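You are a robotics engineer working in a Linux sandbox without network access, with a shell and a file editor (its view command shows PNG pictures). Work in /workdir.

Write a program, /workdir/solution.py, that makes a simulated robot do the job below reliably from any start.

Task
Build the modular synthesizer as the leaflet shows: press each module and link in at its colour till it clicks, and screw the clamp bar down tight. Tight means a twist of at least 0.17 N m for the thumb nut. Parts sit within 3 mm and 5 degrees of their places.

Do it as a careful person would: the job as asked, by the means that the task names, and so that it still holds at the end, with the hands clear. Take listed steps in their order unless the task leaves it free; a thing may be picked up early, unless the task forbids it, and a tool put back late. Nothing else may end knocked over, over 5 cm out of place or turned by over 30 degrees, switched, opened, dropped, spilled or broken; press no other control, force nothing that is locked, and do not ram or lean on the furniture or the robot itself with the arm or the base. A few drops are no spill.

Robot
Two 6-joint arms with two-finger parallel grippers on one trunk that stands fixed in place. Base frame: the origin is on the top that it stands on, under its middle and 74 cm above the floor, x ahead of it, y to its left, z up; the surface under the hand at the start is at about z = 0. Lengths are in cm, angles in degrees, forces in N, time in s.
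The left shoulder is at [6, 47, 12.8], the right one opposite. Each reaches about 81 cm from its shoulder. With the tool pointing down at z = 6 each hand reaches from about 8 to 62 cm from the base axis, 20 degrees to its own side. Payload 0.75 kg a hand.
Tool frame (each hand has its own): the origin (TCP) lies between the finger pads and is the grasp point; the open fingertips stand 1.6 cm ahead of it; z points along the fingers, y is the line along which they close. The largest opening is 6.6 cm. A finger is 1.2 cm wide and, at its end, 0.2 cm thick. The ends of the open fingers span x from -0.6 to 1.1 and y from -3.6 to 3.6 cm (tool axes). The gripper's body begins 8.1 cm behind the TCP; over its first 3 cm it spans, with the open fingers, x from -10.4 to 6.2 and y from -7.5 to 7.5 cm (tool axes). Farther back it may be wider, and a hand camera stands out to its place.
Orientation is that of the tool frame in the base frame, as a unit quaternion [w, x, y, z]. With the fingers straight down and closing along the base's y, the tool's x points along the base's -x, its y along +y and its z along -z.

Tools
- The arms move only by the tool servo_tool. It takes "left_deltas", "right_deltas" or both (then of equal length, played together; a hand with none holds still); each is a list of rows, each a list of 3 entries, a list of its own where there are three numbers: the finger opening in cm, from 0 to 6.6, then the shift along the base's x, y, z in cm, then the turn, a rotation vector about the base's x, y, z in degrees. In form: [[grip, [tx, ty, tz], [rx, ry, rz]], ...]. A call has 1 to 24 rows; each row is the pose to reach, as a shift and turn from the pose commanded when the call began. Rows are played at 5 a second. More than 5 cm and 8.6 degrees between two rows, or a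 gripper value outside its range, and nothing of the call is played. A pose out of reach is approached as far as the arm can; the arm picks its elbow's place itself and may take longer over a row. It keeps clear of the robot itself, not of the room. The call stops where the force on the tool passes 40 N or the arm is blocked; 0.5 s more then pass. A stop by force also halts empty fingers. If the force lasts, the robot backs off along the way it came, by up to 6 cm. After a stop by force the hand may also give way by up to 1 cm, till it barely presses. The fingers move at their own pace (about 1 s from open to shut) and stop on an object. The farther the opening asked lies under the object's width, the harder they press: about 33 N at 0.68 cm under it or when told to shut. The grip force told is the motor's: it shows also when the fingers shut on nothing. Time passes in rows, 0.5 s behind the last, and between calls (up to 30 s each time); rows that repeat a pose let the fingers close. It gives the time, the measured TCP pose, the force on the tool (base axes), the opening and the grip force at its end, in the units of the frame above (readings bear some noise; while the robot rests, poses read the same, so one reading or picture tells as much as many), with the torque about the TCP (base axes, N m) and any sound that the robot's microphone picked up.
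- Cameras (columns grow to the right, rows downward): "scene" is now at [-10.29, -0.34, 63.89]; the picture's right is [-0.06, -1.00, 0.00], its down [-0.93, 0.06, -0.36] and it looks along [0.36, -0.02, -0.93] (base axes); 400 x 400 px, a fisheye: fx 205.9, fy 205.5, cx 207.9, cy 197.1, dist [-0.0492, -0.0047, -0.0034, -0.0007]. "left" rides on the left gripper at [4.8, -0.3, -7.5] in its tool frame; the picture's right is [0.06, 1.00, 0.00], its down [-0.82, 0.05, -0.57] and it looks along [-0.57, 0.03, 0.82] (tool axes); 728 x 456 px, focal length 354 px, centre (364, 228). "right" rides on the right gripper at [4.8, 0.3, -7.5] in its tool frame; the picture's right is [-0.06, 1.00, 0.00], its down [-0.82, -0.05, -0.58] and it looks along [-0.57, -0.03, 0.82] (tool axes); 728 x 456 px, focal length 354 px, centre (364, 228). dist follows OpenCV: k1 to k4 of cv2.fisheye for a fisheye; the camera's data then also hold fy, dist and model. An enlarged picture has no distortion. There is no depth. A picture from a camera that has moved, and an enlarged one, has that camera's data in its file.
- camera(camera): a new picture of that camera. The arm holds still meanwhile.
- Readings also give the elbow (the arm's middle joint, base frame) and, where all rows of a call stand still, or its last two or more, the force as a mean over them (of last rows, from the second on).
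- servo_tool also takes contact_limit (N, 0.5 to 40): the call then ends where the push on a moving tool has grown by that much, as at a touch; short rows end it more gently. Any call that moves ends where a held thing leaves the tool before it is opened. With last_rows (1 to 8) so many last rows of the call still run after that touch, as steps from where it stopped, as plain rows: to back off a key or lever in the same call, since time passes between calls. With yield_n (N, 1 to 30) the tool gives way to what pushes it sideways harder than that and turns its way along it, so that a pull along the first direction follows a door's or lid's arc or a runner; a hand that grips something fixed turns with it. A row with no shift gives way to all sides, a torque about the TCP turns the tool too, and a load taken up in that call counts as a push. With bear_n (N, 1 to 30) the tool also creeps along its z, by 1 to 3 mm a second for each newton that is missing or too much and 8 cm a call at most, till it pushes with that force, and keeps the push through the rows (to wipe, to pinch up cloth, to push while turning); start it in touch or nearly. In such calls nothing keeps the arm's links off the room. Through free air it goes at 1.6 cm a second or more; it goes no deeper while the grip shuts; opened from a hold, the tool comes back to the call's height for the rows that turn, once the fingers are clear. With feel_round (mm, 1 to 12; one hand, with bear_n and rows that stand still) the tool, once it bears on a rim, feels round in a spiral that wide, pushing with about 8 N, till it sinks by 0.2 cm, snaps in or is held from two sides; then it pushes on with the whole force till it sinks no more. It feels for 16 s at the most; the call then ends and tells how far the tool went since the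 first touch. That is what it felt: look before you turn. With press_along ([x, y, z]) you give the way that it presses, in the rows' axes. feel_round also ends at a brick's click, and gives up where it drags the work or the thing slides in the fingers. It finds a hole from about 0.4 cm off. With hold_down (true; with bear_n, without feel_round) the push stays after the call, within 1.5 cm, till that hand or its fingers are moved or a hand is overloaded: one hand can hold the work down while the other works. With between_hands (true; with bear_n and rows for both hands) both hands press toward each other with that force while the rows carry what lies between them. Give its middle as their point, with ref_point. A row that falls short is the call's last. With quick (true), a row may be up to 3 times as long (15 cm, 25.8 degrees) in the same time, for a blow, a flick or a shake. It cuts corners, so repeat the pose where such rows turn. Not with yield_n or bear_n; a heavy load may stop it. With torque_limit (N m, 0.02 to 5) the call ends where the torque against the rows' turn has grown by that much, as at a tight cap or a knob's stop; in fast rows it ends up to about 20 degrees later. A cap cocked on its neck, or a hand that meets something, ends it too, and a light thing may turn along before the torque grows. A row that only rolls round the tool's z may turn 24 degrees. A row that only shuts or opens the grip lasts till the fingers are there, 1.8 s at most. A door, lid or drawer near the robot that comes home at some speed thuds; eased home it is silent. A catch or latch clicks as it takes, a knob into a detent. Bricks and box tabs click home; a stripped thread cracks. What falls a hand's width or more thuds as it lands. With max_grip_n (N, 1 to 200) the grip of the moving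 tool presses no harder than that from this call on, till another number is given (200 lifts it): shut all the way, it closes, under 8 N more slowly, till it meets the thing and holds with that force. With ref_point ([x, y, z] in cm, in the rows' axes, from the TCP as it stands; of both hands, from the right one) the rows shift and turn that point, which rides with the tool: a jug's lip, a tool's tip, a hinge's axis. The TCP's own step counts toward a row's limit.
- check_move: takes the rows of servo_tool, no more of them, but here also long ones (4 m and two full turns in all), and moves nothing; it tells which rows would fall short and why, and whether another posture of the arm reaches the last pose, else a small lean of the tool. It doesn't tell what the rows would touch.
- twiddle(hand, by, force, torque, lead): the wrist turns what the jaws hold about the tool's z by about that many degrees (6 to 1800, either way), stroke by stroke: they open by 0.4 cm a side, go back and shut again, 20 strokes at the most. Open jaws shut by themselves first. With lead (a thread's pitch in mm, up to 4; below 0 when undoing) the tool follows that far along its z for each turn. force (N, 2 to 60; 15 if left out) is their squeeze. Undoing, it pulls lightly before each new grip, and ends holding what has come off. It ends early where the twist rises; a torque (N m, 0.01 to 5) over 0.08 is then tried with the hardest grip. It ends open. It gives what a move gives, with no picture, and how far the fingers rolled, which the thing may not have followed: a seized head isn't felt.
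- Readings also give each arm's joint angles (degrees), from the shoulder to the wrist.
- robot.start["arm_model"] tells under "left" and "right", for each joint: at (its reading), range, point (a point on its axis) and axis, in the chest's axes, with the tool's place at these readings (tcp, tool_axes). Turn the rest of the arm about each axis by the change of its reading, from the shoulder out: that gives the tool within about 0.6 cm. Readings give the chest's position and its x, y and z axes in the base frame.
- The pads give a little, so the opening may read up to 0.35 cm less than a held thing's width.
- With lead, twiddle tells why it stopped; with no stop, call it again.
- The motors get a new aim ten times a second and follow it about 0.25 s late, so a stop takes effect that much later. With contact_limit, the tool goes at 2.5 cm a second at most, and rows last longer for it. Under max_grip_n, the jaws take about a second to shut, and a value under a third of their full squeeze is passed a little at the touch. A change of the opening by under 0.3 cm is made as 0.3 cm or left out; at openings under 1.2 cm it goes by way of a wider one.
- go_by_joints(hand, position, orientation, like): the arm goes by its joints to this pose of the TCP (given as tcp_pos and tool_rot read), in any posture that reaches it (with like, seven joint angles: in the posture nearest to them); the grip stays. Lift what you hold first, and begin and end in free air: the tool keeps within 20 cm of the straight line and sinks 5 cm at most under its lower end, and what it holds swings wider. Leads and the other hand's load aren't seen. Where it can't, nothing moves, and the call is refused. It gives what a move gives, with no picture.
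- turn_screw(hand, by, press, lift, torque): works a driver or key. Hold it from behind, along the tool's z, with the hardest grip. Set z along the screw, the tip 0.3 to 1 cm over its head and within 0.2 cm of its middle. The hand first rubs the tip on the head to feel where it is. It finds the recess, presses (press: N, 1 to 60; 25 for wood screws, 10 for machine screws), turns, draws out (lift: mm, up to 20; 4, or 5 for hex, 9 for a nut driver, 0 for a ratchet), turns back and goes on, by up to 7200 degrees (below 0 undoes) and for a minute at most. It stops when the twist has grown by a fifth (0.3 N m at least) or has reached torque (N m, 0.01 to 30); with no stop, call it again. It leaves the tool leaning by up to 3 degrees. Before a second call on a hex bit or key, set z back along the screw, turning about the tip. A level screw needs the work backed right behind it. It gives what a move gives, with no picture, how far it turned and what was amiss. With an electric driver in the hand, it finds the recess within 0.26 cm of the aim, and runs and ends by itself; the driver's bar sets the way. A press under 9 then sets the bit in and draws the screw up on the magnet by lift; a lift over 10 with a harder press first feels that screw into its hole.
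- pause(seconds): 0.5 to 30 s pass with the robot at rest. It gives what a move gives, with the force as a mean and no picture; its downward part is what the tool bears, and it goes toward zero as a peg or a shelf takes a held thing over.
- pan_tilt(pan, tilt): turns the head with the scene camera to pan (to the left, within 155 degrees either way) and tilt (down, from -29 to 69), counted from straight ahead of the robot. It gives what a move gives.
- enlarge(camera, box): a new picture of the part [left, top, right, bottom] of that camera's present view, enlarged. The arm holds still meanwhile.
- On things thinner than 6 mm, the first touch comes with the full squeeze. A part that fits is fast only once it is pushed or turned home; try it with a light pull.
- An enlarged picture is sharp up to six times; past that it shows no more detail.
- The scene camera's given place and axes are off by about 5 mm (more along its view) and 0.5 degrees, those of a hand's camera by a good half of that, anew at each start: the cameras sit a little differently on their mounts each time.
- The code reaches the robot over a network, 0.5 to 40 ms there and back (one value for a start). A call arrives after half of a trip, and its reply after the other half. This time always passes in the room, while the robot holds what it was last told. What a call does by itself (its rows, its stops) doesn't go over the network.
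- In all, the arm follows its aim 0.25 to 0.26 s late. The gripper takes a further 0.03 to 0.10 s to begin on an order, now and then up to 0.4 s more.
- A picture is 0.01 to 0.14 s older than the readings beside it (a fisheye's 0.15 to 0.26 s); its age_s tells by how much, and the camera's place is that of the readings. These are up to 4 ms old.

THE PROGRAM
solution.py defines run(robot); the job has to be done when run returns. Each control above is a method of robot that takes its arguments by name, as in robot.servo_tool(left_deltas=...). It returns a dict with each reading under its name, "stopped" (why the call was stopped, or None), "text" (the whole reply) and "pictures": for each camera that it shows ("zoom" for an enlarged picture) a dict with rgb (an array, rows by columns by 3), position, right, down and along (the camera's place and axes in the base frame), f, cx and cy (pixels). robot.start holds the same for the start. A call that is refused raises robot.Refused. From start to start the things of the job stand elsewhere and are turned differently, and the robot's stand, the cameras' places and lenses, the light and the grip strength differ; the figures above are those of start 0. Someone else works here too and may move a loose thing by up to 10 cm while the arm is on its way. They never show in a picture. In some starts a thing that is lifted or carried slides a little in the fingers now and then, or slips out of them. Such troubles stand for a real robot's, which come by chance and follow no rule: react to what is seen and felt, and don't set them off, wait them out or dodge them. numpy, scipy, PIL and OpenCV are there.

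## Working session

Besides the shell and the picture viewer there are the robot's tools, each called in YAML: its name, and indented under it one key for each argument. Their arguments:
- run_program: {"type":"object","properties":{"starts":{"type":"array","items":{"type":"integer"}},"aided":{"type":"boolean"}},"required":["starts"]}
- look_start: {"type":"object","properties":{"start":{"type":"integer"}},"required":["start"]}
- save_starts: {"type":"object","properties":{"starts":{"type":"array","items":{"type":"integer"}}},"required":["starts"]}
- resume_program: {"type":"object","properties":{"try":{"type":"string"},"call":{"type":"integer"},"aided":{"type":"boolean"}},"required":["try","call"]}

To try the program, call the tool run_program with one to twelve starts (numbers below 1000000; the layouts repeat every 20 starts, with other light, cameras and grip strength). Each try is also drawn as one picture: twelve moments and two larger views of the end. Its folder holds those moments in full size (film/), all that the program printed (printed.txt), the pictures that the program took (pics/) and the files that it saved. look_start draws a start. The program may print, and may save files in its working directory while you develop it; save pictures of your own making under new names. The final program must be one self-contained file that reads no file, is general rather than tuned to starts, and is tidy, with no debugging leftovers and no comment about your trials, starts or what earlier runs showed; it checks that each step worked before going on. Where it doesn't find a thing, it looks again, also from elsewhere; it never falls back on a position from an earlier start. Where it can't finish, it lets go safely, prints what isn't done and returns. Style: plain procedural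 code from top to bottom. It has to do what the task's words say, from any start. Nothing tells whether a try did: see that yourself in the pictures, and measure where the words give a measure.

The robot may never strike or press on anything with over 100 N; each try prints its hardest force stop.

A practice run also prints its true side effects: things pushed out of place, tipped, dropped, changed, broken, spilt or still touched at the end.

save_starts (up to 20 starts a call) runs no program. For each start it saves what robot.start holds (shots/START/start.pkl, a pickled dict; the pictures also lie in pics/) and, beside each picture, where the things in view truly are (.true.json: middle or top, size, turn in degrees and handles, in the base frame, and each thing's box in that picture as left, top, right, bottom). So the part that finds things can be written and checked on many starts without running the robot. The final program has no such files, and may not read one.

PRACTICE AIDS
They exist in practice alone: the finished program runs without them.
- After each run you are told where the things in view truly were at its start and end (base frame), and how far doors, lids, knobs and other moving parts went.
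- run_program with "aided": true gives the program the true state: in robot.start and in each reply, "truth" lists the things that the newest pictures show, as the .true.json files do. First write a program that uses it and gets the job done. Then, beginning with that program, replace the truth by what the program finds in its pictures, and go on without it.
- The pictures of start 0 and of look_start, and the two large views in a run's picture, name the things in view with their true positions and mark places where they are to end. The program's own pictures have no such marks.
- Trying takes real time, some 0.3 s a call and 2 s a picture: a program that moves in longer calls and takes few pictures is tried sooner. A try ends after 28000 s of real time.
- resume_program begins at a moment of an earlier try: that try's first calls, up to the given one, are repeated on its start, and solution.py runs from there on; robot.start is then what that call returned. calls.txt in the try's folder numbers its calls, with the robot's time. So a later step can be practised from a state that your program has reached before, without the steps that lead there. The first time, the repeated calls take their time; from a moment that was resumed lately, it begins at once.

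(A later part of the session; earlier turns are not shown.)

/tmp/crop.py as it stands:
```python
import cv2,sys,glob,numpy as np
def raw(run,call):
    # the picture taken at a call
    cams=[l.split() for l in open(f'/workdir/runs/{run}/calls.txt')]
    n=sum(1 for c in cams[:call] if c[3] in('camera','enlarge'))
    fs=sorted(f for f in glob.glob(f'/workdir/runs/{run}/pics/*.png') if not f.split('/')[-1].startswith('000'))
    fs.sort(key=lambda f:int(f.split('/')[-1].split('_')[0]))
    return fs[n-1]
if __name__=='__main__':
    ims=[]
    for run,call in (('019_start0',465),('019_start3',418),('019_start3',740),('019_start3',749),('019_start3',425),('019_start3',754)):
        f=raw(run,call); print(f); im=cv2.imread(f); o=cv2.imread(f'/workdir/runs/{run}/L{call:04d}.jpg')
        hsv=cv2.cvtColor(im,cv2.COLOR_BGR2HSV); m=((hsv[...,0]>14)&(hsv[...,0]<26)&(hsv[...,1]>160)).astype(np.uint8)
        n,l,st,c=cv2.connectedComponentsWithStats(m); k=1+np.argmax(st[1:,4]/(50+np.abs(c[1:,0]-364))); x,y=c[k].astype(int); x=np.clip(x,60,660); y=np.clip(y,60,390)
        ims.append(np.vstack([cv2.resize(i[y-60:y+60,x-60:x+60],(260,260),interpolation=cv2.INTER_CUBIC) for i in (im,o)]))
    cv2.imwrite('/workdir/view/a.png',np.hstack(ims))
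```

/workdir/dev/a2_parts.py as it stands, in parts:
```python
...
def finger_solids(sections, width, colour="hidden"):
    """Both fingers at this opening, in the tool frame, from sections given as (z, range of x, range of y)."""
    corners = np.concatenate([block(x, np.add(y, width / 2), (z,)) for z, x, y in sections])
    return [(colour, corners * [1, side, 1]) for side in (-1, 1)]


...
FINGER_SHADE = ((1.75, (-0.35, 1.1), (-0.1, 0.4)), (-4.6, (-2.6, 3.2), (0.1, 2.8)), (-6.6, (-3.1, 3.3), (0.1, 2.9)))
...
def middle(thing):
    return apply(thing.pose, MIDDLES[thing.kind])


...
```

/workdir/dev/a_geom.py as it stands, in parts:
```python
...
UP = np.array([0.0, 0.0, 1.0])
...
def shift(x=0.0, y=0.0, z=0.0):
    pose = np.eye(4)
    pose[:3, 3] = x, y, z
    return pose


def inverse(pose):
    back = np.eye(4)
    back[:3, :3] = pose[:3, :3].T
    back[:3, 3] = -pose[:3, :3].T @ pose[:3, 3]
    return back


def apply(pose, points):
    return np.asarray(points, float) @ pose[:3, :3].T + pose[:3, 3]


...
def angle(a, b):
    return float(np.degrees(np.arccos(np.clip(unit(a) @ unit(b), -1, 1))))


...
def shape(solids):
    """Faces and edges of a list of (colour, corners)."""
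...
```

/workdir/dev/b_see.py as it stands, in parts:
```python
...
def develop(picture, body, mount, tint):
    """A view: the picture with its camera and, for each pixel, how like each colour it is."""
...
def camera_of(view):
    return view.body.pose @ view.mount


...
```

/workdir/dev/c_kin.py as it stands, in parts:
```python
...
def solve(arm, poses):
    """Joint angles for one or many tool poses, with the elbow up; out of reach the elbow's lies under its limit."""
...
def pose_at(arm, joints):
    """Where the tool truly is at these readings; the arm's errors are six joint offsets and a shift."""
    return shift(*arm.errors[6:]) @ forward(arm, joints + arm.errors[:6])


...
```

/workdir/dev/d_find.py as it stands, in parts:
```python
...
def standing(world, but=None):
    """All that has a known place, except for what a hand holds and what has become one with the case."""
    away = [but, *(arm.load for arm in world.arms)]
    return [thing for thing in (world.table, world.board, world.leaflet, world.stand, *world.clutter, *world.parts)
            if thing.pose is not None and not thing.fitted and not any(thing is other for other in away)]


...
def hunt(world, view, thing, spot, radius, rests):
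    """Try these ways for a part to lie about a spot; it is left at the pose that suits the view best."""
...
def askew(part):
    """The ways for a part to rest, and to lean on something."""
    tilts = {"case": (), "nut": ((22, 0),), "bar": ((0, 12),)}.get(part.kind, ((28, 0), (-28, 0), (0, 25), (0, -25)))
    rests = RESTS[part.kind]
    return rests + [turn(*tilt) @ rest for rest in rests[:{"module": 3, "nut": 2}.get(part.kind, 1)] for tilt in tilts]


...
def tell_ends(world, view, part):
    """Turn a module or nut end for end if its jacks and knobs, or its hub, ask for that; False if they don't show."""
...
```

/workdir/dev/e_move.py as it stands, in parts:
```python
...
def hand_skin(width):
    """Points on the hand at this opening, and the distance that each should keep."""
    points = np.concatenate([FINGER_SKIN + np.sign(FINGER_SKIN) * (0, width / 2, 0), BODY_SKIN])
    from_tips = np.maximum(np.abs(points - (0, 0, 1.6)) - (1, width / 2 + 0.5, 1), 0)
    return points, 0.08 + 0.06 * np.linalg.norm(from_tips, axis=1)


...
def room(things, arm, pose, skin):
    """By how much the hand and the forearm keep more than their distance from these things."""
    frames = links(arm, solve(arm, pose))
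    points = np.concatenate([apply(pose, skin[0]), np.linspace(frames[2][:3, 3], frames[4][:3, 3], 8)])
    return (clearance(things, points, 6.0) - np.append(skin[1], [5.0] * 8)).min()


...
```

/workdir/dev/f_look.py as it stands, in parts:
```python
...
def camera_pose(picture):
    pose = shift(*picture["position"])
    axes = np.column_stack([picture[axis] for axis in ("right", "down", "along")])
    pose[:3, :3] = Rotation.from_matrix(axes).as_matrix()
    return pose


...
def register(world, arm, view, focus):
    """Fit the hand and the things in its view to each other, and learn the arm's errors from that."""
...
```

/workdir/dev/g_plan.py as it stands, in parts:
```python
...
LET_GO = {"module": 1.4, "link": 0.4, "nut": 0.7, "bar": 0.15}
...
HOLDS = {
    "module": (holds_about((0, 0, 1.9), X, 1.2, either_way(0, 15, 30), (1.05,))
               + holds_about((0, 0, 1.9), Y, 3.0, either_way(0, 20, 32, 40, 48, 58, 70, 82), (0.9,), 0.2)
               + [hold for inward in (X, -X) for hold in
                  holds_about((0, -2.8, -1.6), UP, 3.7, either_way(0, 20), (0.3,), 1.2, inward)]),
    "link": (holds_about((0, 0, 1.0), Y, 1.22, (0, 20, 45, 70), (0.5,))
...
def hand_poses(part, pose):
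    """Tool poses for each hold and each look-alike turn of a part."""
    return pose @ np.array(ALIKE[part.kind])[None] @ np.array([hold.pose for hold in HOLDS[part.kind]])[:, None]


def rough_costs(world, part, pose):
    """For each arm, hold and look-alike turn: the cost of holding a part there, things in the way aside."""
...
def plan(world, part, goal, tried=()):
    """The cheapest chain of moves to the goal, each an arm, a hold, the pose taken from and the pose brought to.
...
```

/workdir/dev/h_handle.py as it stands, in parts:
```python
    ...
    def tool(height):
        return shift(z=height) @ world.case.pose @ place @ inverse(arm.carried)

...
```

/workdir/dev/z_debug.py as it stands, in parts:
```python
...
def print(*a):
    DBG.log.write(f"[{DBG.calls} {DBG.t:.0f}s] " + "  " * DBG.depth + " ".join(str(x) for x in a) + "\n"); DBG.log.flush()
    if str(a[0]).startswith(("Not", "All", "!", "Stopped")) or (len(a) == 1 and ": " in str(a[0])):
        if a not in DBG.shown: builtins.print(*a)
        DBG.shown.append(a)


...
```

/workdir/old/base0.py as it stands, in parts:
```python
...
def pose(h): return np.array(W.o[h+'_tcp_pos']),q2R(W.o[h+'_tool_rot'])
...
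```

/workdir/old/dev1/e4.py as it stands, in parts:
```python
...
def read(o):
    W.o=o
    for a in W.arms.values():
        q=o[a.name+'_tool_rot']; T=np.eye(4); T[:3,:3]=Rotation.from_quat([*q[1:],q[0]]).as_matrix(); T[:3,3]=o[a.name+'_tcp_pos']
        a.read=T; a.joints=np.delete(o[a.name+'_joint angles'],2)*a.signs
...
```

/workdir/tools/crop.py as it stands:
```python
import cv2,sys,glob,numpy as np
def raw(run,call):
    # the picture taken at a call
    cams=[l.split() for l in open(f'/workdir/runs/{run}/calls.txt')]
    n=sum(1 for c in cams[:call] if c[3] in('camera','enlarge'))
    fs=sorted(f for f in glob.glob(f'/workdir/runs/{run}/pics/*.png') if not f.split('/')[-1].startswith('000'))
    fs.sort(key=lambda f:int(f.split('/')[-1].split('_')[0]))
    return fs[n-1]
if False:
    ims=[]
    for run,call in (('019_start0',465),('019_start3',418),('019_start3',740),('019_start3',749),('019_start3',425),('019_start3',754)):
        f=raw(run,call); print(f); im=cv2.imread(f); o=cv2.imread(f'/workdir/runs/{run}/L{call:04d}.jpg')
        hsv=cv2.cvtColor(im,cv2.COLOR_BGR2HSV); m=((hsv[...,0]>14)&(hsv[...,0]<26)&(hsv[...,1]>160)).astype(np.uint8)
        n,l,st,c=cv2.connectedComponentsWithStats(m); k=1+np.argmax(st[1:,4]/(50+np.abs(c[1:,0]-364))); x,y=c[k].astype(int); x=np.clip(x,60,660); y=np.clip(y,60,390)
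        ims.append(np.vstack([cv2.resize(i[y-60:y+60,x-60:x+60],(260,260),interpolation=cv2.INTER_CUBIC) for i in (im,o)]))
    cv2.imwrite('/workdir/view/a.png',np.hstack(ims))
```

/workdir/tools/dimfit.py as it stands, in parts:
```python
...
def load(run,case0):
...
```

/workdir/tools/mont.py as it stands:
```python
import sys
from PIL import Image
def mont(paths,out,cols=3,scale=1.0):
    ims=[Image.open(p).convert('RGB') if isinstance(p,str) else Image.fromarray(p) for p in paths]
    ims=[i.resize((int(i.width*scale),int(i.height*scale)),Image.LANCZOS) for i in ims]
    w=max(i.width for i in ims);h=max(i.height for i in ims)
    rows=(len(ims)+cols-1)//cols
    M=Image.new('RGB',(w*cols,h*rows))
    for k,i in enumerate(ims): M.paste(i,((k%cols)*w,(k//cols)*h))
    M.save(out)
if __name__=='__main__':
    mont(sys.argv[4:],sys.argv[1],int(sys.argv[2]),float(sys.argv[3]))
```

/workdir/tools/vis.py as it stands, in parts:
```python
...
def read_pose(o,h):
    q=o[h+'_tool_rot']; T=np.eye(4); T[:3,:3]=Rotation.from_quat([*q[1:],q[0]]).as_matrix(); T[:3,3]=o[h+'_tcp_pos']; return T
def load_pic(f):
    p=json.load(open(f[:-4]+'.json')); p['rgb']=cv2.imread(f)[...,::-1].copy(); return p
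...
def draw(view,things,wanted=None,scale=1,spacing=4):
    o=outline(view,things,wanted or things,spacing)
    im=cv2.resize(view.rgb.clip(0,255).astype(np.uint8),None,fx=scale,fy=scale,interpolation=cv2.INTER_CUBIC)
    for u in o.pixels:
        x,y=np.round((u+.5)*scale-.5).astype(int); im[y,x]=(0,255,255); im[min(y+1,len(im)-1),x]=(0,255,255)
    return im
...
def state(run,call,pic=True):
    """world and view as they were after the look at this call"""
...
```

```bash
cd /workdir && cat dev/a2_parts.py dev/c_kin.py
```

```text
# ---------------------------------------------------------------- the kit

# In the leaflet's order, which is also that of the bays: each module's jack colours and the places of its knobs.
MODULES = {"orange": (("black", "red"), (0,)), "purple": (("red", "yellow"), (-0.9, 0.9)),
           "white": (("yellow", "blue"), (0,)), "pink": (("blue", "black"), (-0.9, 0.9))}
LINKS = ("blue", "yellow", "red")
BOARD_TOP, CASE_TOP, PANEL, BODY, JACK_TOP, JACK_ROW, PITCH = 1.1, 4.2, 0.3, 3.4, 1.1, -4.7, 3.7
STUD_X, STUD_Y, STUD_TOP, BAR_HEIGHT, PIN = 9.0, 5.7, 2.55, 0.9, 0.8


def module_solids(colour):
    """Origin: the middle of the panel's underside; the jacks lie toward -y."""
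    solids = [(colour, block(both(1.8), both(6.4), (0, PANEL))),
              ("tin", np.concatenate([block(both(1.62), both(4.8), (0.4 - BODY, 0)),
                                      block(both(1.22), both(4.58), (-BODY,))])),
              ("black", block(both(0.59), both(1.49), (1.2, 2.6), 0.1))]
    jacks, knobs = MODULES[colour]
    for side, jack in zip((-1, 1), jacks):
        solids += [(jack, lathe(0.9 * side, JACK_ROW, (0.58, PANEL), (0.58, JACK_TOP))),
                   ("any", block(both(0.47), both(0.2, 1.18 * side), (PANEL, 1.2)))]
    return solids + [("black", lathe(x, 3.4, (0.54, PANEL), (0.54, JACK_TOP))) for x in knobs]


def case_solids():
    """Origin: the middle of its top; the colour labels lie toward -y."""
    solids = [("black", block(both(7.5), (-7, -4.9), (-3.9, 0))), ("black", block(both(7.5), (4.9, 7), (-3.9, 0))),
              ("black", block(both(7.5), both(4.9), (-3.9, -3.42))),
              ("green", block(both(7.5), both(2.5), (-3.42, -BODY)))]
    for side in (-1, 1):
        solids += [("wood", block((7.5 * side, 10.3 * side), both(7), (-3.9, 0), 0.09)),
                   ("steel", lathe(STUD_X * side, STUD_Y, (0.29, 0), (0.29, 2.2), (0.12, STUD_TOP), sides=12)),
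                   ("steel", lathe(STUD_X * side, STUD_Y, (0.56, 0), (0.56, PANEL)))]
    for bay, colour in enumerate(MODULES):
        x = (bay - 1.5) * PITCH
        solids += [(colour, block(both(1.52, x), (-6.95, -5.02), (0, 0.01))),
                   (colour, block(both(1.52, x), (-7.01, -7), (-1.3, -0.28))),
                   ("brass", block(both(0.41, x), both(1.5), (-BODY, -3.39)))]
    solids.append(("hidden", block(both(9.5), both(6.2), (-CASE_TOP, -3.9))))
    return solids + [("hidden", block(both(0.15, k * PITCH), both(4.9), (-BODY, -0.05))) for k in range(-2, 3)]


def link_solids(colour):
    """Origin: between the roots of the pins, which point down."""
    pins = [("brass", lathe(x, 0, (0.08, -PIN), (0.2, 0.2 - PIN), (0.2, 0), sides=8)) for x in both(0.95)]
    return [(colour, block(both(1.5), both(0.6), (0, 1.8), 0.15))] + pins


def nut_solids():
    """Origin: the middle of its underside."""
    holes = [("hole", lathe(0, 0, (r, z - 0.005), (r, z + 0.005), sides=12)) for r, z in ((0.4, 0), (0.3, 1.55))]
    return [("brass", lathe(0, 0, (1.26, 0.5), (1.26, 1.5), (1.2, 1.55))),
            ("brass", lathe(0, 0, (0.74, 0), (0.74, 0.5)))] + holes


def bar_solids():
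    """Origin: the middle of its underside."""
    holes = [("hole", lathe(x, 0, (0.4, z - 0.005), (0.4, z + 0.005))) for x in both(STUD_X) for z in (0, BAR_HEIGHT)]
    return [("steel", block(both(10.08), both(0.7), (0, BAR_HEIGHT)))] + holes


def board_solids():
    """Origin: the middle of its underside. It bears three pairs of sockets and two rests for the bar."""
    sockets = [("white", lathe(x + side, -8.5, (0.59, BOARD_TOP), (0.59, 1.9)))
               for x in (-27, -20.5, -14) for side in both(0.95)]
    rests = [("white", block(both(0.4, x), both(0.95, -10), (BOARD_TOP, 1.9))) for x in (15.5, 25.5)]
    return [("green", block(both(32.76), both(12.26), (BOARD_TOP - 0.01, BOARD_TOP))),
            ("table", block(both(33), both(12.5), (0, BOARD_TOP - 0.01)))] + sockets + rests


def leaflet_solids():
    """A tent of card; origin: the middle of its footprint."""
    return [("white", np.concatenate([block(both(21), both(9.65), (0,)), block(both(21), both(0.1), (26.5,))]))]


def stand_solids():
    """The robot's own mast and the feet of its arms, in the base frame."""
    mast = np.concatenate([lathe(0, 0, (3.6, 0), sides=8), lathe(-11, 0, (4.5, 50), sides=8)])
    solids = [lathe(0, 0, (5.4, 0), (5.4, 1), (4, 7), sides=12), mast]
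    for y in both(47):
        solids += [lathe(6, y, (11, 0), (11, 1.2), sides=12),
                   lathe(6, y, (8, 0), (10, 7), (10, 13), (7.5, 17), sides=12)]
    return [("hidden", corners) for corners in solids]


def finger_solids(sections, width, colour="hidden"):
    """Both fingers at this opening, in the tool frame, from sections given as (z, range of x, range of y)."""
    corners = np.concatenate([block(x, np.add(y, width / 2), (z,)) for z, x, y in sections])
    return [(colour, corners * [1, side, 1]) for side in (-1, 1)]


# A finger's bulk, what it may hide from its camera, and its tip as that camera sees it.
FINGER = ((1.6, (-0.3, 0.9), (0, 0.25)), (-5.0, (-2.4, 3.0), (0.2, 2.5)), (-8.1, (-3.0, 3.1), (0.3, 3.2)))
FINGER_SHADE = ((1.75, (-0.35, 1.1), (-0.1, 0.4)), (-4.6, (-2.6, 3.2), (0.1, 2.8)), (-6.6, (-3.1, 3.3), (0.1, 2.9)))
FINGER_TIP = ((1.6, (-0.15, 0.87), (0.03, 0.1)), (-1.5, (-1.78, 1.36), (0.62, 2.02)))
HAND_BODY = [("hidden", corners) for corners in (
    block(both(3.5), both(7.5), (-11, -8.1), 0.6), block(both(3.2), both(3), (-23, -11), 0.6),
    block((-10.5, -3), both(2.3), (-14, -8.1), 0.5), block((3, 6.2), both(1.6), (-10.5, -7.2), 0.5))]

# How a part rests on a level surface, and how many of these ways, from the first on, are usual.
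RESTS = {
    "case": [np.eye(4)],
    "module": [np.eye(4), turn(y=86.5), turn(y=-86.5)],
    "link": [turn(x=90), np.eye(4), turn(x=180), turn(y=90)],
    "nut": [np.eye(4), turn(x=180), turn(x=90), turn(x=44)],
    "bar": [np.eye(4)],
}
USUAL = {"case": 1, "module": 3, "link": 2, "nut": 2, "bar": 1}
MIDDLES = {"case": (0, 0, -2), "module": (0, 0, -0.4), "link": (0, 0, 0.7), "nut": (0, 0, 0.9), "bar": (0, 0, 0.45)}

# Turns that leave a part looking the same.
ALIKE = {
    "case": [np.eye(4)],
    "module": [np.eye(4)],
    "link": [np.eye(4), turn(z=180)],
    "nut": [turn(z=yaw) for yaw in range(0, 360, 15)],
    "bar": [turn(z=yaw) @ flip for yaw in (0, 180) for flip in (np.eye(4), shift(z=BAR_HEIGHT) @ turn(x=180))],
}
# Turns that leave a part looking much the same, but the wrong way round.
END_FOR_END = {"module": turn(z=180), "nut": shift(z=2.05) @ turn(x=180)}


def new_thing(name, kind, solids, pose=None):
    thing = SimpleNamespace(name=name, kind=kind, solids=solids, shape=shape(solids), pose=pose, seat=None,
                            fitted=False, was_home=False, mishaps=0, match=0.0, sighted=0, likeness=0.0)
    if kind in MIDDLES:
        thing.span = size(thing.shape.high - thing.shape.low)
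        thing.skin = cloud(solids, np.clip(np.cbrt(np.prod(thing.shape.high - thing.shape.low)) / 7, 0.3, 0.9))
    return thing


def middle(thing):
    return apply(thing.pose, MIDDLES[thing.kind])


def resting(thing, rest, yaw, spot):
    """The pose of a part that rests this way with its middle over a spot of a level surface."""
    pose = turn(z=yaw) @ rest @ shift(*np.negative(MIDDLES[thing.kind]))
    return shift(spot[0], spot[1], spot[2] - apply(pose, thing.shape.corners)[:, 2].min()) @ pose

# ---------------------------------------------------------------- the arms' kinematics

DOWN = turn(y=180)
ELBOW, FOREARM, WRIST = (5.955, 0.0, 30.0), 30.0, 19.98
AXES = (2, 1, 1, 2, 1, 2)
LOW = np.array([-168.0, -98.0, 20.0, -168.0, 10.0, -169.0])
HIGH = np.array([168.0, 65.0, 173.0, 168.0, 121.0, 169.0])


def links(arm, joints):
    """Poses of the six joints, each turning about its z or y, and last of the tool."""
    steps = (shift(*arm.shoulder) @ turn(z=joints[0]), turn(y=joints[1]), shift(*ELBOW) @ turn(y=joints[2]),
             shift(z=FOREARM) @ turn(z=joints[3]), turn(y=joints[4]), turn(z=joints[5]), shift(z=WRIST))
    return list(itertools.accumulate(steps, np.matmul))


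def forward(arm, joints):
    return links(arm, joints)[-1]


def jacobian(arm, joints):
    """How the tool shifts and turns for a degree of each joint."""
    *frames, tool = links(arm, joints)
    axes = np.array([frame[:3, axis] for frame, axis in zip(frames, AXES)])
    levers = tool[:3, 3] - np.array(frames)[:, :3, 3]
    return np.column_stack([np.radians(np.cross(axes, levers)), axes]).T


def solve(arm, poses):
    """Joint angles for one or many tool poses, with the elbow up; out of reach the elbow's lies under its limit."""
    x, y, z = np.moveaxis(poses[..., :3, 3] - WRIST * poses[..., :3, 2] - arm.shoulder, -1, 0)
    upper, bend = size(ELBOW), np.arctan2(ELBOW[0], ELBOW[2])
    fold = np.arccos(np.clip((x * x + y * y + z * z - upper ** 2 - FOREARM ** 2) / (2 * upper * FOREARM), -1, 1))
    lift = np.arctan2(np.hypot(x, y), z) - np.arctan2(FOREARM * np.sin(fold), upper + FOREARM * np.cos(fold))
    waist, pitch = np.arctan2(y, x), lift + fold
    side = np.stack([-np.sin(waist), np.cos(waist), 0 * waist], -1)
    along = np.stack([np.cos(waist) * np.sin(pitch), np.sin(waist) * np.sin(pitch), np.cos(pitch)], -1)
    rest = np.stack([np.cross(side, along), side, along], -2) @ poses[..., :3, :3]
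    wrist = [np.arctan2(rest[..., 1, 2], rest[..., 0, 2]), np.arccos(np.clip(rest[..., 2, 2], -1, 1)),
             np.arctan2(rest[..., 2, 1], -rest[..., 2, 0])]
    return np.degrees(np.stack([waist, lift - bend, fold + bend, *wrist], -1))


def pose_at(arm, joints):
    """Where the tool truly is at these readings; the arm's errors are six joint offsets and a shift."""
    return shift(*arm.errors[6:]) @ forward(arm, joints + arm.errors[:6])


def joints_for(arm, poses):
    return solve(arm, shift(*-arm.errors[6:]) @ poses) - arm.errors[:6]


def strain(joints, spare=0.0):
    """A cost that rises toward the joints' limits and is endless where less than spare is left."""
    left = np.minimum(joints - LOW, HIGH - joints).min(-1)
    return np.where(left < spare, np.inf, (np.maximum(25 - left, 0) / 25) ** 2)
```

```bash
cd /workdir && cat dev/g_plan.py; cat tools/vis.py; cat /tmp/t24.py
```

```text
# ---------------------------------------------------------------- planning grasps

STAND_OFF = 3.0
# By how much the fingers open wider than a part: as a rule, and what may be chosen from to pick it up.
SIDE_ROOM, SIDE_ROOMS = 1.0, (1.5, 1.0, 0.55)
MOVE_COST = 3.0
# kind: how far above its seat a part is let go, and how far it has to be lifted to come clear
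LET_GO = {"module": 1.4, "link": 0.4, "nut": 0.7, "bar": 0.15}
HOVER = {"module": 2.6, "link": 0.9, "nut": 1.3, "bar": 2.9}
LIFT = {"module": 4.0, "link": 2.5, "nut": 2.5, "bar": 3.5}
# kind: how much wider than the part the fingers open at its seat
LET_GO_ROOM = {"module": 0.5, "link": 0.3, "nut": 0.5, "bar": 0.5}


def holds_about(centre, across, width, leans, depths, cost=0.0, inward=-UP, offset=0.25):
    """Ways to pinch a part across an axis, leaning about that axis, with the tips at these depths past a centre."""
    holds, across = [], np.array(across, float)
    for lean, depth, side in itertools.product(leans, depths, (1, -1)):
        pose, along = shift(*centre), turn(*across * lean)[:3, :3] @ inward
        pose[:3, :3] = np.column_stack([np.cross(across * side, along), across * side, along])
        holds.append(SimpleNamespace(pose=pose @ shift(-offset, 0, depth - 1.6), width=width, lean=lean,
                                     cost=cost + 1.5 * (depths[0] - depth)))
    return holds


def either_way(*angles):
    return sorted({sign * a for a in angles for sign in (-1, 1)})


X, Y = np.eye(3)[:2]
HOLDS = {
    "module": (holds_about((0, 0, 1.9), X, 1.2, either_way(0, 15, 30), (1.05,))
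               + holds_about((0, 0, 1.9), Y, 3.0, either_way(0, 20, 32, 40, 48, 58, 70, 82), (0.9,), 0.2)
               + [hold for inward in (X, -X) for hold in
                  holds_about((0, -2.8, -1.6), UP, 3.7, either_way(0, 20), (0.3,), 1.2, inward)]),
    "link": (holds_about((0, 0, 1.0), Y, 1.22, (0, 20, 45, 70), (0.5,))
             + holds_about((0, 0, 0.85), X, 3.0, (0, 20, 32, 40, 48, 58), (0.4, 0.17, -0.05, -0.28), 0.2)
             + holds_about((0, 0, 0.85), X, 3.0, (72, 90, 110, 130, 145, 170), (0.4, 0.17, 0.0), 0.2)
             + holds_about((0, 0, 0.9), UP, 1.8, either_way(0, 20), (0.05, -0.15), 1.5, Y, 0.3)),
    "nut": (holds_about((0, 0, 1.03), Y, 2.5, (0,), (0.6, 0.3), offset=0.0)
            + holds_about((0, 0, 1.03), Y, 2.5, (22, 35, 45, 55, 90), (0.5, 0.3), 0.2)
            + holds_about((0, 0, 0.75), Y, 2.5, (125, 135, 145, 160, 180), (0.5, 0.3, 0.15), 0.2)
            + [hold for offset in (-0.15, 0.7) for hold in
               holds_about((0, 0, 1.03), Y, 2.5, range(0, 181, 20), (0.1,), 2.0, offset=offset)]),
    "bar": [hold for x in either_way(0, 2.5, 5) for hold in
            holds_about((x, 0, 0.45), Y, 1.4, either_way(0, 15, 30), (0.25, 0.0), 0.2 * abs(x))],
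}


def open_stops(world, part):
    """Poses in which a part can be set down on the way: level, clear of other things and spread over the table."""
    others, stops = standing(world, part)[1:], []
    spots = np.array([(x, y, floor(world, (x, y, 0)))
                      for x in np.arange(13, 41, 2.0) for y in np.arange(-38, 38.1, 2.0)])
    space = clearance(others[1:], spots + (0, 0, 1.2), 9.0)
    as_it_lies = int(np.argmax([np.abs(rest[2, :2]) @ np.abs(part.pose[2, :2]) + rest[2, 2] * part.pose[2, 2]
                                for rest in RESTS[part.kind]]))
    rests = {"module": {0, 1, 2}, "nut": {0, 2, as_it_lies}, "link": {0, as_it_lies} - {1}, "bar": {0}}[part.kind]
    for rest, yaw in itertools.product([RESTS[part.kind][k] for k in rests], range(0, 360, 30)):
        if part.kind == "nut" and abs(rest[2, 2]) > 0.99 and yaw:
            continue
        skin, chosen = apply(resting(part, rest, yaw, (0, 0, 0)), part.skin), []
        outer = skin[ConvexHull(skin[:, :2]).vertices]
        corners = np.concatenate([outer[:, :2] + 0.8 * unit(outer[:, :2]), np.full((len(outer), 1), 0.3)], axis=1)
        for index in np.argsort(np.abs(spots[:, 1]) / 30 - np.minimum(space, 4 + part.span / 3), kind="stable"):
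            spot = spots[index]
            if len(chosen) >= 14 or space[index] < 2.5:
                break
            if any(size(spot - other) < 4 + abs(spot[1]) / 4 for other in chosen):
                continue
            below = clearance([world.table, world.board], corners + spot)
            if np.ptp(below) < 0.05 and clearance(others[1:], skin + spot).min() > 1.2:
                chosen.append(spot)
        stops += [resting(part, rest, yaw, spot) for spot in chosen]
    return stops


def hand_poses(part, pose):
    """Tool poses for each hold and each look-alike turn of a part."""
    return pose @ np.array(ALIKE[part.kind])[None] @ np.array([hold.pose for hold in HOLDS[part.kind]])[:, None]


def rough_costs(world, part, pose):
    """For each arm, hold and look-alike turn: the cost of holding a part there, things in the way aside."""
    tools = hand_poses(part, pose)
    lean = np.degrees(np.arccos(np.clip(-tools[..., 2, 2], -1, 1)))
    corners = np.concatenate([corners for _, corners in HAND_BODY] + [block((-0.3, 0.9), both(1.5), (1.6,))])
    lowest = (tools[..., 2:3, :3] @ corners.T).min((-1, -2)) + tools[..., 2, 3]
    fine = (lean < 62) & (lowest > floor(world, pose[:3, 3]) + 0.05)
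    costs = np.full((len(world.arms),) + fine.shape, np.inf)
    for arm, cost in zip(world.arms, costs):
        tool = tools[fine]
        steps = (tool, tool @ shift(z=-STAND_OFF), shift(z=LIFT[part.kind] + 1) @ tool)
        cost[fine] = np.max([strain(joints_for(arm, step), 3) for step in steps], axis=0) + 0.6 * (lean[fine] / 45) ** 2
    return costs + np.array([hold.cost for hold in HOLDS[part.kind]])[:, None] / 2


def tightness(world, part, arm, tool, width, side_rooms):
    """A cost for how near the hand comes to things at a grasp and on its ways, and the opening that fits."""
    things = standing(world, part)
    for side_room in side_rooms:
        skin = hand_skin(width + side_room)
        if all(room(things, arm, pose, skin) > 0 for pose in (tool, tool @ shift(z=-STAND_OFF), shift(z=2) @ tool)):
            body = room(things, arm, tool, [column[-len(BODY_SKIN):] for column in skin])
            cost = 0.8 * max(0.0, 1 - body) + 4 * max(0.0, 0.8 - room([world.stand], arm, tool, skin))
            return cost + 2.0 * (side_room == SIDE_ROOMS[-1]), width + side_room
    return np.inf, None


def suits_seat(part, hold):
    """A nut is brought to its stud by a hand that stands over it, ready to turn it."""
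    return part.kind != "nut" or (hold.lean == 0 and hold.cost < 1)


def plan(world, part, goal, tried=()):
    """The cheapest chain of moves to the goal, each an arm, a hold, the pose taken from and the pose brought to.

    Tool poses like those that have been tried already cost more.
    """
    holds, stops = HOLDS[part.kind], [part.pose, goal]
    costs = np.array([rough_costs(world, part, pose) for pose in stops])
    costs[1][:, [not suits_seat(part, hold) for hold in holds]] = np.inf
    for tool in tried:
        unlike = np.abs(inverse(tool) @ hand_poses(part, part.pose) - np.eye(4))
        costs[0] += 1.5 * (unlike < (0.25, 0.25, 0.25, 2)).all((-1, -2))
    openings, best = {}, costs.min(-1).reshape(2, -1)
    while True:
        chains, reach, back = [], np.where(np.arange(len(stops)) == 0, 0.0, np.inf), []
        for count in range(1, 5):
            taken = reach[:, None] + best
            put = taken.min(0) + best + MOVE_COST
            back.append((taken.argmin(0), put.argmin(1)))
            reach = put.min(1)
            chains.append((reach[1], count))
            reach[:2] = np.inf
        total, count = min(chains)
        if len(stops) == 2 and total > 2 * MOVE_COST + 1:
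            stops += open_stops(world, part)
            costs = np.concatenate([costs] + [rough_costs(world, part, pose)[None] for pose in stops[2:]])
            best = costs.min(-1).reshape(len(stops), -1)
            if len(stops) > 2:
                continue
        if not np.isfinite(total):
            return None
        moves, end, sound = [], 1, True
        for sources, keys in back[count - 1::-1]:
            key = keys[end]
            arm, hold = divmod(key, len(holds))
            poses = []
            for stop in (end, sources[key]):
                twin = costs[stop, arm, hold].argmin()
                poses.append(stops[stop] @ ALIKE[part.kind][twin])
                if sound and (stop, key, twin) not in openings:
                    side_rooms = {0: SIDE_ROOMS, 1: [LET_GO_ROOM[part.kind]]}.get(stop, [SIDE_ROOM])
                    extra, openings[stop, key, twin] = tightness(
                        world, part, world.arms[arm], poses[-1] @ holds[hold].pose, holds[hold].width, side_rooms)
                    costs[stop, arm, hold, twin] += extra
                    best[stop, key], sound = costs[stop, arm, hold].min(), extra == 0
            moves.insert(0, SimpleNamespace(arm=world.arms[arm], hold=holds[hold], end=poses[0], start=poses[1],
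                                            opening=openings.get((stop, key, twin))))
            end = sources[key]
        if sound:
            return moves
import os; os.environ['OMP_NUM_THREADS']='1'; os.environ['OPENBLAS_NUM_THREADS']='1'
import pickle,sys,json,time,copy,glob
sys.path.insert(0,'/workdir/tools')
from mont import mont
for f in ['/workdir/dev/a_geom.py','/workdir/dev/a2_parts.py']+sorted(glob.glob('/workdir/dev/[b-y]*_*.py')): exec(open(f).read())
np.set_printoptions(precision=2,suppress=True,linewidth=160)
def cam_pose(p): return camera_pose(p)
def read_pose(o,h):
    q=o[h+'_tool_rot']; T=np.eye(4); T[:3,:3]=Rotation.from_quat([*q[1:],q[0]]).as_matrix(); T[:3,3]=o[h+'_tcp_pos']; return T
def load_pic(f):
    p=json.load(open(f[:-4]+'.json')); p['rgb']=cv2.imread(f)[...,::-1].copy(); return p
def mkview(p,body=None,mount=np.eye(4),tint=np.ones(3)):
    return develop(p,body or SimpleNamespace(pose=cam_pose(p)),mount,tint)
def draw(view,things,wanted=None,scale=1,spacing=4):
    o=outline(view,things,wanted or things,spacing)
    im=cv2.resize(view.rgb.clip(0,255).astype(np.uint8),None,fx=scale,fy=scale,interpolation=cv2.INTER_CUBIC)
    for u in o.pixels:
        x,y=np.round((u+.5)*scale-.5).astype(int); im[y,x]=(0,255,255); im[min(y+1,len(im)-1),x]=(0,255,255)
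    return im
def mkworld(s=0):
    return connect(SimpleNamespace(start=pickle.load(open(f'/workdir/shots/{s}/start.pkl','rb'))))
def truth_of(L,name):
    key={'case':'synthesizer case','board':'board','leaflet':'leaflet'}.get(name,'nut' if 'nut' in name else name.split()[0]+(' shorting' if 'link' in name else ' '))
    return list({tuple(t['centre']):t for l in L for t in (l.get('truth') or []) if key in t['name']}.values())
from crop import raw
def state(run,call,pic=True):
    """world and view as they were after the look at this call"""
    w=mkworld(int(run.split('start')[1])%20); f=open(f'/workdir/runs/{run}/states.pkl','rb')
    while True:
        s=pickle.load(f)
        if s['call']>=call: break
    w.board.pose,w.leaflet.pose=s['board'],s['leaflet']; w.clutter=[new_thing('heap','heap',c,np.eye(4)) for c in s['clutter']]
    for a,e,j in zip(w.arms,s['errors'],s['joints']): a.errors=e; a.joints=a.aim=j; a.pose=pose_at(a,j)
    arm=w.arms[s['arm']=='right']; arm.mount,arm.width,arm.tint=s['mount'],s['width'],s['tint']
    for p in w.parts:
        p.pose,fitted=s['parts'][p.name]
        if fitted: mark(w,p,True)
        if p.name==s['load']: arm.load=p; arm.carried=inverse(arm.pose)@p.pose
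    v=develop(load_pic(raw(run,s['call'])),arm,arm.mount,arm.tint); v.riders=[(shape(finger_solids(FINGER_SHADE,arm.width)),np.eye(4))]
    return w,arm,v
exec(open('/workdir/tools/vis.py').read())
import re
def show(m): return m and " > ".join(f"{x.arm.name[0]} w{x.hold.width} l{x.hold.lean} c{x.hold.cost:.1f} o{x.opening:.1f} ({angle(-(x.start @ x.hold.pose)[:3, 2], UP):.0f}/{angle(-(x.end @ x.hold.pose)[:3, 2], UP):.0f}) t{angle(x.start[:3, 2], UP):.0f} to {x.end[:3, 3].round()}" for x in m)
for run in sys.argv[1:]:
    L=open(f'/workdir/runs/{run}/log.txt').readlines(); seen={}
    for i,l in enumerate(L):
        if 'fit_part' in l: name=l.split('fit_part')[1].strip()
        if ' plan None' in l and seen.setdefault(name,0)<3:
            seen[name]+=1
            c=int(l[1:].split()[0]); w,arm,v=state(run,c); p=[p for p in w.parts if p.name==name][0]
            fit([v],standing(w),[p],[(p,doubt_of(p))]); merit(w,v,p); tell_ends(w,v,p)
            if p.kind in('nut','link'): hunt(w,v,p,foot(p),0.8,askew(p)); tell_ends(w,v,p)
            t=time.time(); m=plan(w,p,w.case.pose@shift(z=LET_GO[p.kind])@p.seat)
            print(run[4:],c,name,middle(p).round(1),round(angle(p.pose[:3,2],UP)),f"{time.time()-t:.0f}s",show(m),'| leaflet',round(clearance([w.leaflet],apply(p.pose,p.skin)).min(),2))
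```

```bash
cd /workdir && python3 tools/mont.py view/a.png 2 1.0 runs/029_start112/pics/1501_right.png runs/029_start112/pics/1520_right.png runs/029_start117/pics/739_right.png runs/031_start117/pics/599_left.png; ls runs/029_start112 runs/029_start117 runs/030_start112 | head -40; cat runs/029_start112/printed.txt runs/029_start117/printed.txt
```

```text
runs/029_start112:
calls.txt
film
film.png
pics
printed.txt
solution.py

runs/029_start117:
calls.txt
film
film.png
pics
printed.txt
solution.py

runs/030_start112:
H0110.jpg
H0198.jpg
H0283.jpg
H0352.jpg
H0371.jpg
H0389.jpg
H0463.jpg
H0513.jpg
H0528.jpg
H0780.jpg
H1027.jpg
H1157.jpg
H1169.jpg
H1183.jpg
H1196.jpg
H1300.jpg
L0023.jpg
L0026.jpg
L0035.jpg
L0037.jpg
L0039.jpg
L0042.jpg
L0046.jpg
left thumb nut: tight at 0.27 N m
right thumb nut: tight at 0.25 N m
red link: it stands beside its seat
red link: no hand can take it as it lies
red link: no hand can take it as it lies
red link: it can't be found
red link: no hand can take it as it lies
red link: no hand can take it as it lies
red link: it can't be found
red link: it can't be found
red link: it can't be found
red link: no hand can take it as it lies
Not done: red link
left thumb nut: the fingers missed it
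left thumb nut: it can't be found
left thumb nut: no hand can take it as it lies
left thumb nut: no hand can take it as it lies
left thumb nut: no hand can take it as it lies
left thumb nut: no hand can take it as it lies
left thumb nut: no hand can take it as it lies
left thumb nut: no hand can take it as it lies
left thumb nut: no hand can take it as it lies
left thumb nut: no hand can take it as it lies
Not done: left thumb nut, right thumb nut, blue link, yellow link, red link
```

View /workdir/view/a.png

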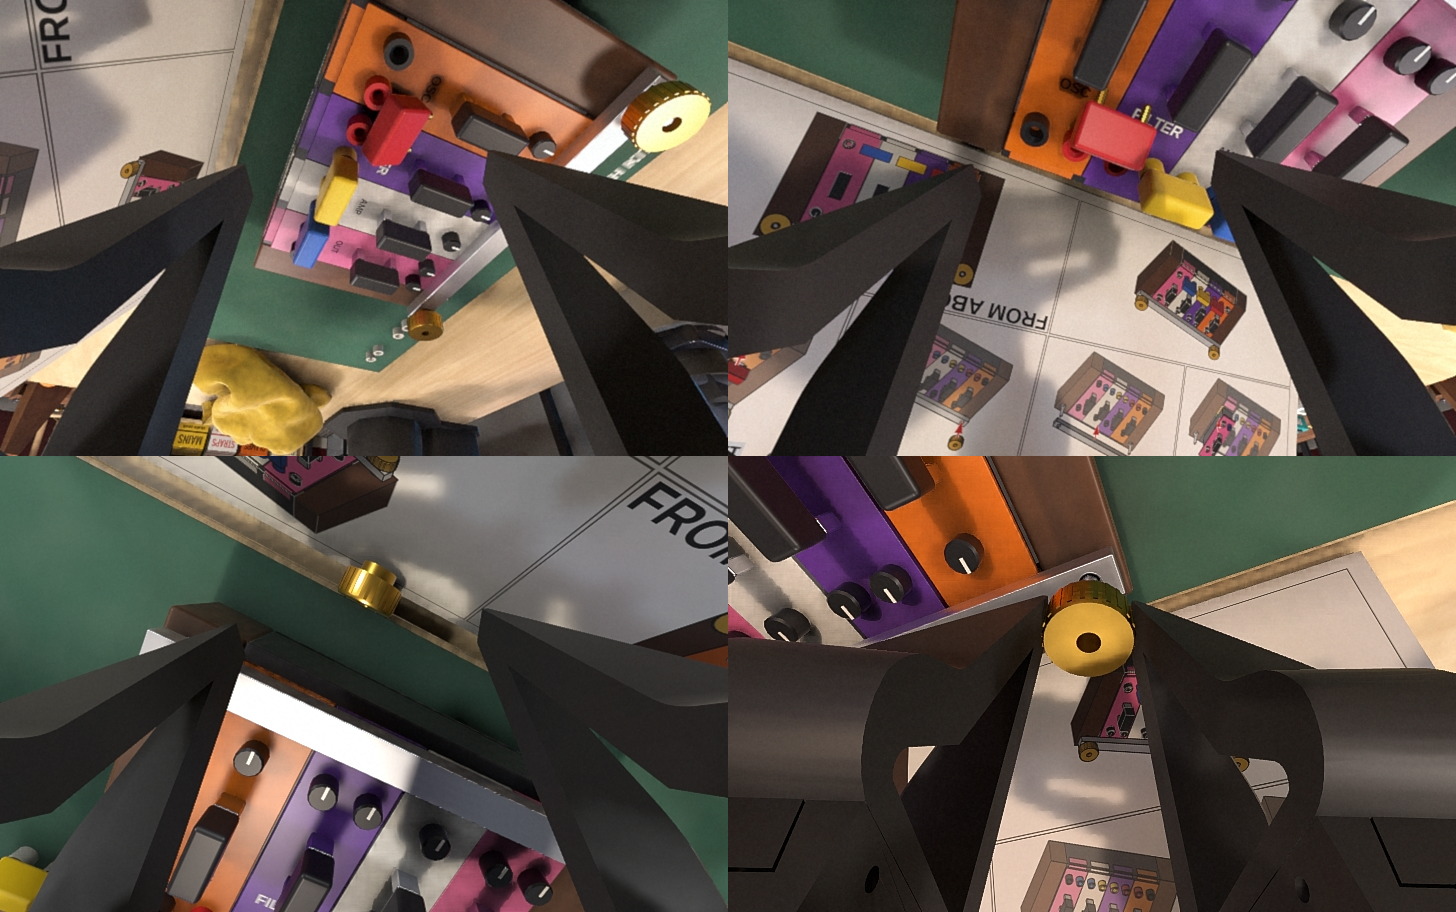

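```bash
cd /workdir && cat dev/d_find.py | sed -n 1,140p
```

```text
# ---------------------------------------------------------------- finding the parts

GRID = 0.2
PLAN_X, PLAN_Y = np.arange(0, 52, GRID), np.arange(-60, 60, GRID)
# kind: the least area of a patch of its colour and the height at which such patches lie
PATCH = {"case": (25, 2.5), "module": (0.8, 2.8), "bar": (8, 1.5), "link": (1.2, 1.0), "nut": (1.8, 1.2)}


def stitch(pictures, f=800.0):
    """Enlargements from one standpoint share their image plane: join them into one picture."""
    spans = np.array([[(np.array(corner) - (p["cx"], p["cy"])) / p["f"] for corner in ((0, 0), p["rgb"].shape[1::-1])]
                      for p in pictures]) * f
    low, extent = spans[:, 0].min(0), tuple(np.ceil(np.ptp(spans.reshape(-1, 2), axis=0)).astype(int))
    total, weight = 0.0, 1e-30
    for picture, span in zip(pictures, spans):
        zoom = f / picture["f"]
        warp = np.column_stack([np.eye(2) * zoom, span[0] - low + (zoom - 1) / 2])
        fade = np.outer(*(np.bartlett(n) ** 4 for n in picture["rgb"].shape[:2]))[..., None]
        layer = cv2.warpAffine(np.dstack([picture["rgb"] * fade, fade]), warp, extent)
        total, weight = total + layer[..., :3], weight + layer[..., 3:]
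    return {**pictures[-1], "rgb": np.rint(total / weight).astype(np.uint8), "f": f, "cx": -low[0], "cy": -low[1]}


def opened(mask, width):
    return cv2.morphologyEx(mask.astype(np.uint8), cv2.MORPH_OPEN, np.ones((width, width), np.uint8))


def plan_patches(view, mask, height, width, least):
    """Patches of a view's mask as seen from above, for things at this height: the (x, y) of their cells."""
    x, y = np.meshgrid(PLAN_X, PLAN_Y, indexing="ij")
    pixels = to_pixels(view, np.dstack([x, y, np.full(x.shape, height)])).astype(np.float32)
    cells = opened(cv2.remap(mask.astype(np.uint8), pixels, None, cv2.INTER_NEAREST), int(width / GRID))
    count, labels, stats, _ = cv2.connectedComponentsWithStats(cells)
    return [np.float32(np.argwhere(labels == k) * GRID + (PLAN_X[0], PLAN_Y[0]))
            for k in range(1, count) if stats[k, 4] * GRID ** 2 >= least]


def silhouette(view, things, grow, only=None):
    """Where these things show, or only their solids of one colour."""
    mask = np.zeros(view.rgb.shape[:2], np.uint8)
    for thing in things:
        for corners in (corners for colour, corners in thing.solids if only in (None, colour)):
            cv2.fillConvexPoly(mask, cv2.convexHull(to_pixels(view, apply(thing.pose, corners)).astype(np.int32)), 1)
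    return cv2.dilate(mask, np.ones((grow, grow), np.uint8)) > 0


def standing(world, but=None):
    """All that has a known place, except for what a hand holds and what has become one with the case."""
    away = [but, *(arm.load for arm in world.arms)]
    return [thing for thing in (world.table, world.board, world.leaflet, world.stand, *world.clutter, *world.parts)
            if thing.pose is not None and not thing.fitted and not any(thing is other for other in away)]


def doubt_of(thing, guessed=False):
    """How far a thing may be from where it was last seen, or from a mere guess.

    The bar's sides mirror their surroundings, so its outline doesn't tell its roll: it is taken to lie on a face.
    """
    if guessed:
        doubt = spreads(1, 0.02, 0.1, 8) if thing.kind == "case" else spreads(1, 0.4, 10, 10)
    else:
        steady = {"board": (0.1, 0.02, 0.05, 0.2), "case": (0.15, 0.003, 0.02, 0.5)}
        doubt = spreads(*steady.get(thing.kind, (0.4, 0.15, 4, 5)))
    roll = np.outer(thing.pose[:3, 0], thing.pose[:3, 0]) * (thing.kind == "bar")
    free = block_diag(np.eye(3), np.eye(3) - 0.99 * roll)
    return free @ doubt @ free


def land(world, thing, eye):
    """One view leaves the distance open: slide a thing along the line of sight till it lies on what is under it."""
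    way, skin = unit(eye - middle(thing)), apply(thing.pose, thing.skin)
    if thing.kind == "link":
        skin = skin[thing.skin[:, 2] >= 0]
    others, slide = standing(world, thing), -2.0 - skin[:, 2].min()
    for _ in range(40):
        points = skin + slide * way
        spare = min(clearance(others[:2], points).min(), clearance(others[2:], points).min() + 0.35)
        if spare > -0.03:
            break
        slide += max(-spare, 0.04) * 1.1
    thing.pose = shift(*slide * way) @ thing.pose


def merit(world, view, thing):
    """Worth of a fit: the outline points that matched, less a share for the others, times the colours' agreement."""
    sunk = thing.kind == "link" and foot(thing)[2] < floor(world, middle(thing)) - 0.5
    thing.likeness = likeness(view, standing(world), thing)
    return thing.sighted * (thing.match - 0.3) * thing.likeness * (0.3 if sunk else 1.0)


def floor(world, spot):
    """The height of the table or the board at a spot."""
    x, y, _ = np.abs(apply(inverse(world.board.pose), spot))
    return BOARD_TOP if x < world.board.shape.high[0] and y < world.board.shape.high[1] else 0.0


def nudge(world, view, thing, radius, twist):
    """Shift and turn a thing over the level to where its outline suits the view best; tells how well it does."""
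    edge, spot = outline(view, standing(world), [thing], 4.0), middle(thing)
    if len(edge.owner) < 10:
        return 0.0
    scale = view.f / size(camera_of(view)[:3, 3] - spot)
    steps = np.linspace(-radius, radius, 2 * int(np.clip(radius * 5, 2, 9)) + 1)
    turns = np.linspace(-twist, twist, 2 * int(np.ceil(twist * thing.span / 100)) + 1)
    changes = np.repeat([shift(*spot) @ turn(z=yaw) @ shift(*-spot) for yaw in turns], len(steps) ** 2, axis=0)
    changes[:, :2, 3] += np.tile(list(itertools.product(steps, steps)), (len(turns), 1))
    scores = rate(view, edge, changes, max(2.5, 0.6 * (steps[1] - steps[0]) * scale), 120)
    thing.pose = changes[scores.argmax()] @ thing.pose
    return scores.max()


def hunt(world, view, thing, spot, radius, rests):
    """Try these ways for a part to lie about a spot; it is left at the pose that suits the view best."""
    trials, results, eye = [], [], camera_of(view)[:3, 3]
    for rank, rest in enumerate(rests):
        rated = []
        for yaw in range(0, 20 if thing.kind == "nut" and abs(rest[2, 2]) > 0.99 else 360, 20):
            thing.pose = resting(thing, rest, yaw, spot)
            rated.append((nudge(world, view, thing, radius, 7), thing.pose))
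        trials += [(score, pose, rank) for score, pose in sorted(rated, key=lambda entry: -entry[0])[:3]]
    for _, thing.pose, rank in sorted(trials, key=lambda entry: -entry[0])[:8]:
        fit([view], standing(world), [thing], [(thing, doubt_of(thing, guessed=True))], (9, 5, 3))
        if thing.kind != "case":
            land(world, thing, eye)
        fit([view], standing(world), [thing], [(thing, doubt_of(thing))], (3,))
        worth = merit(world, view, thing) * (1.0 if rank < USUAL[thing.kind] else 0.8)
        results.append((worth, thing.pose, thing.sighted, thing.match, thing.likeness))
    best, thing.pose, thing.sighted, thing.match, thing.likeness = max(results, key=lambda entry: entry[0])
    return best


def askew(part):
    """The ways for a part to rest, and to lean on something."""
    tilts = {"case": (), "nut": ((22, 0),), "bar": ((0, 12),)}.get(part.kind, ((28, 0), (-28, 0), (0, 25), (0, -25)))
    rests = RESTS[part.kind]
    return rests + [turn(*tilt) @ rest for rest in rests[:{"module": 3, "nut": 2}.get(part.kind, 1)] for tilt in tilts]
```

```bash
cd /workdir && cat > /tmp/t30.py <<'EOF'
exec(open('/workdir/tools/vis.py').read())
def show(m): return m and " > ".join(f"{x.arm.name[0]} w{x.hold.width} l{x.hold.lean} c{x.hold.cost:.1f} o{x.opening:.1f} ({angle(-(x.start @ x.hold.pose)[:3, 2], UP):.0f}/{angle(-(x.end @ x.hold.pose)[:3, 2], UP):.0f}) t{angle(x.start[:3, 2], UP):.0f} to {x.end[:3, 3].round()}" for x in m)
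def laststate(run,pred):
    f=open(f'/workdir/runs/{run}/states.pkl','rb'); out=None
    try:
        while True:
            s=pickle.load(f)
            if pred(s): out=s['call']
    except EOFError: return out
def setup(run,name,pic,armname):
    c=laststate(run,lambda s: s['arm']==armname and not s['parts'][name][1] and s['load']!=name)
    w,arm,v=state(run,c)
    p=load_pic(pic); 
    # arm pose from the camera's pose
    first=pickle.load(open(f'/workdir/shots/{int(run.split("start")[1])%20}/start.pkl','rb'))
    m0=inverse(read_pose(first,armname))@camera_pose(first['pictures'][armname])
    arm.joints=arm.aim=arm.looked_at=solve(arm,camera_pose(p)@inverse(m0)); arm.pose=pose_at(arm,arm.joints); arm.width=6.59
    v=develop(p,arm,arm.mount,arm.tint); v.riders=[(shape(finger_solids(FINGER_SHADE,arm.width)),np.eye(4))]
    part=[q for q in w.parts if q.name==name][0]; part.pose=None; part.fitted=False
    for a in w.arms: a.load=None
    register(w,arm,v,None)
    return w,arm,v,part
def ray_spot(v,px,z):
    cam=camera_of(v); d=cam[:3,:3]@np.array([(px[0]-v.cx)/v.f,(px[1]-v.cy)/v.f,1]); return cam[:3,3]+d*(z-cam[2,3])/d[2]
EOF
cat > /tmp/t31.py <<'EOF'
exec(open('/tmp/t30.py').read())
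ims=[]
for run,name,pic,px,z in (('030_start112','red link','029_start112/pics/1501_right.png',(392,128),6.0),('030_start112','red link','029_start112/pics/1520_right.png',(386,135),6.0),('030_start117','left thumb nut','029_start117/pics/739_right.png',(370,133),1.5)):
    w,arm,v,p=setup(run,name,'/workdir/runs/'+pic,'right')
    print(vars(v).keys())
    spot=ray_spot(v,px,z); spot[2]-=0.9
    hunt(w,v,p,spot,0.8,askew(p)); tell_ends(w,v,p)
    print(name,middle(p),'tilt',angle(p.pose[:3,2],UP),p.sighted,p.match,p.likeness,'in case',apply(inverse(w.case.pose),middle(p)))
    pickle.dump(p.pose,open(f'/tmp/pose{len(ims)}.pkl','wb'))
    t=time.time(); print(show(plan(w,p,w.case.pose@shift(z=LET_GO[p.kind])@p.seat)),time.time()-t)
    costs=rough_costs(w,p,p.pose); tools=hand_poses(p,p.pose); res=[]
    for a,h,k in np.argwhere(np.isfinite(costs)):
        hold=HOLDS[p.kind][h]; tool=tools[h,k]; ar=w.arms[a]; skin=hand_skin(hold.width+0.55)
        per={t.name:min(room([t],ar,q,skin) for q in (tool,tool@shift(z=-3),shift(z=2)@tool)) for t in standing(w,p)}
        n=min(per,key=per.get); res.append((round(per[n],2),n,ar.name,hold.width,hold.lean,round(hold.cost,1),round(angle(-tool[:3,2],UP))))
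    print(len(res)); [print('  ',r) for r in sorted(res,reverse=True)[:6]]
    ims.append(draw(v,standing(w),[p,w.case,w.board,w.leaflet]))
cv2.imwrite('/workdir/view/a.png',np.vstack([np.hstack(ims[:2]),np.hstack([ims[2],ims[2]*0])])[...,::-1])
EOF
python3 /tmp/t31.py
```

```text
dict_keys(['rgb', 'layers', 'f', 'body', 'mount', 'riders', 'centre'])Traceback (most recent call last):
  File "/tmp/t31.py", line 6, in <module>
    spot=ray_spot(v,px,z); spot[2]-=0.9
  File "<string>", line 24, in ray_spot
AttributeError: 'types.SimpleNamespace' object has no attribute 'cx'
```

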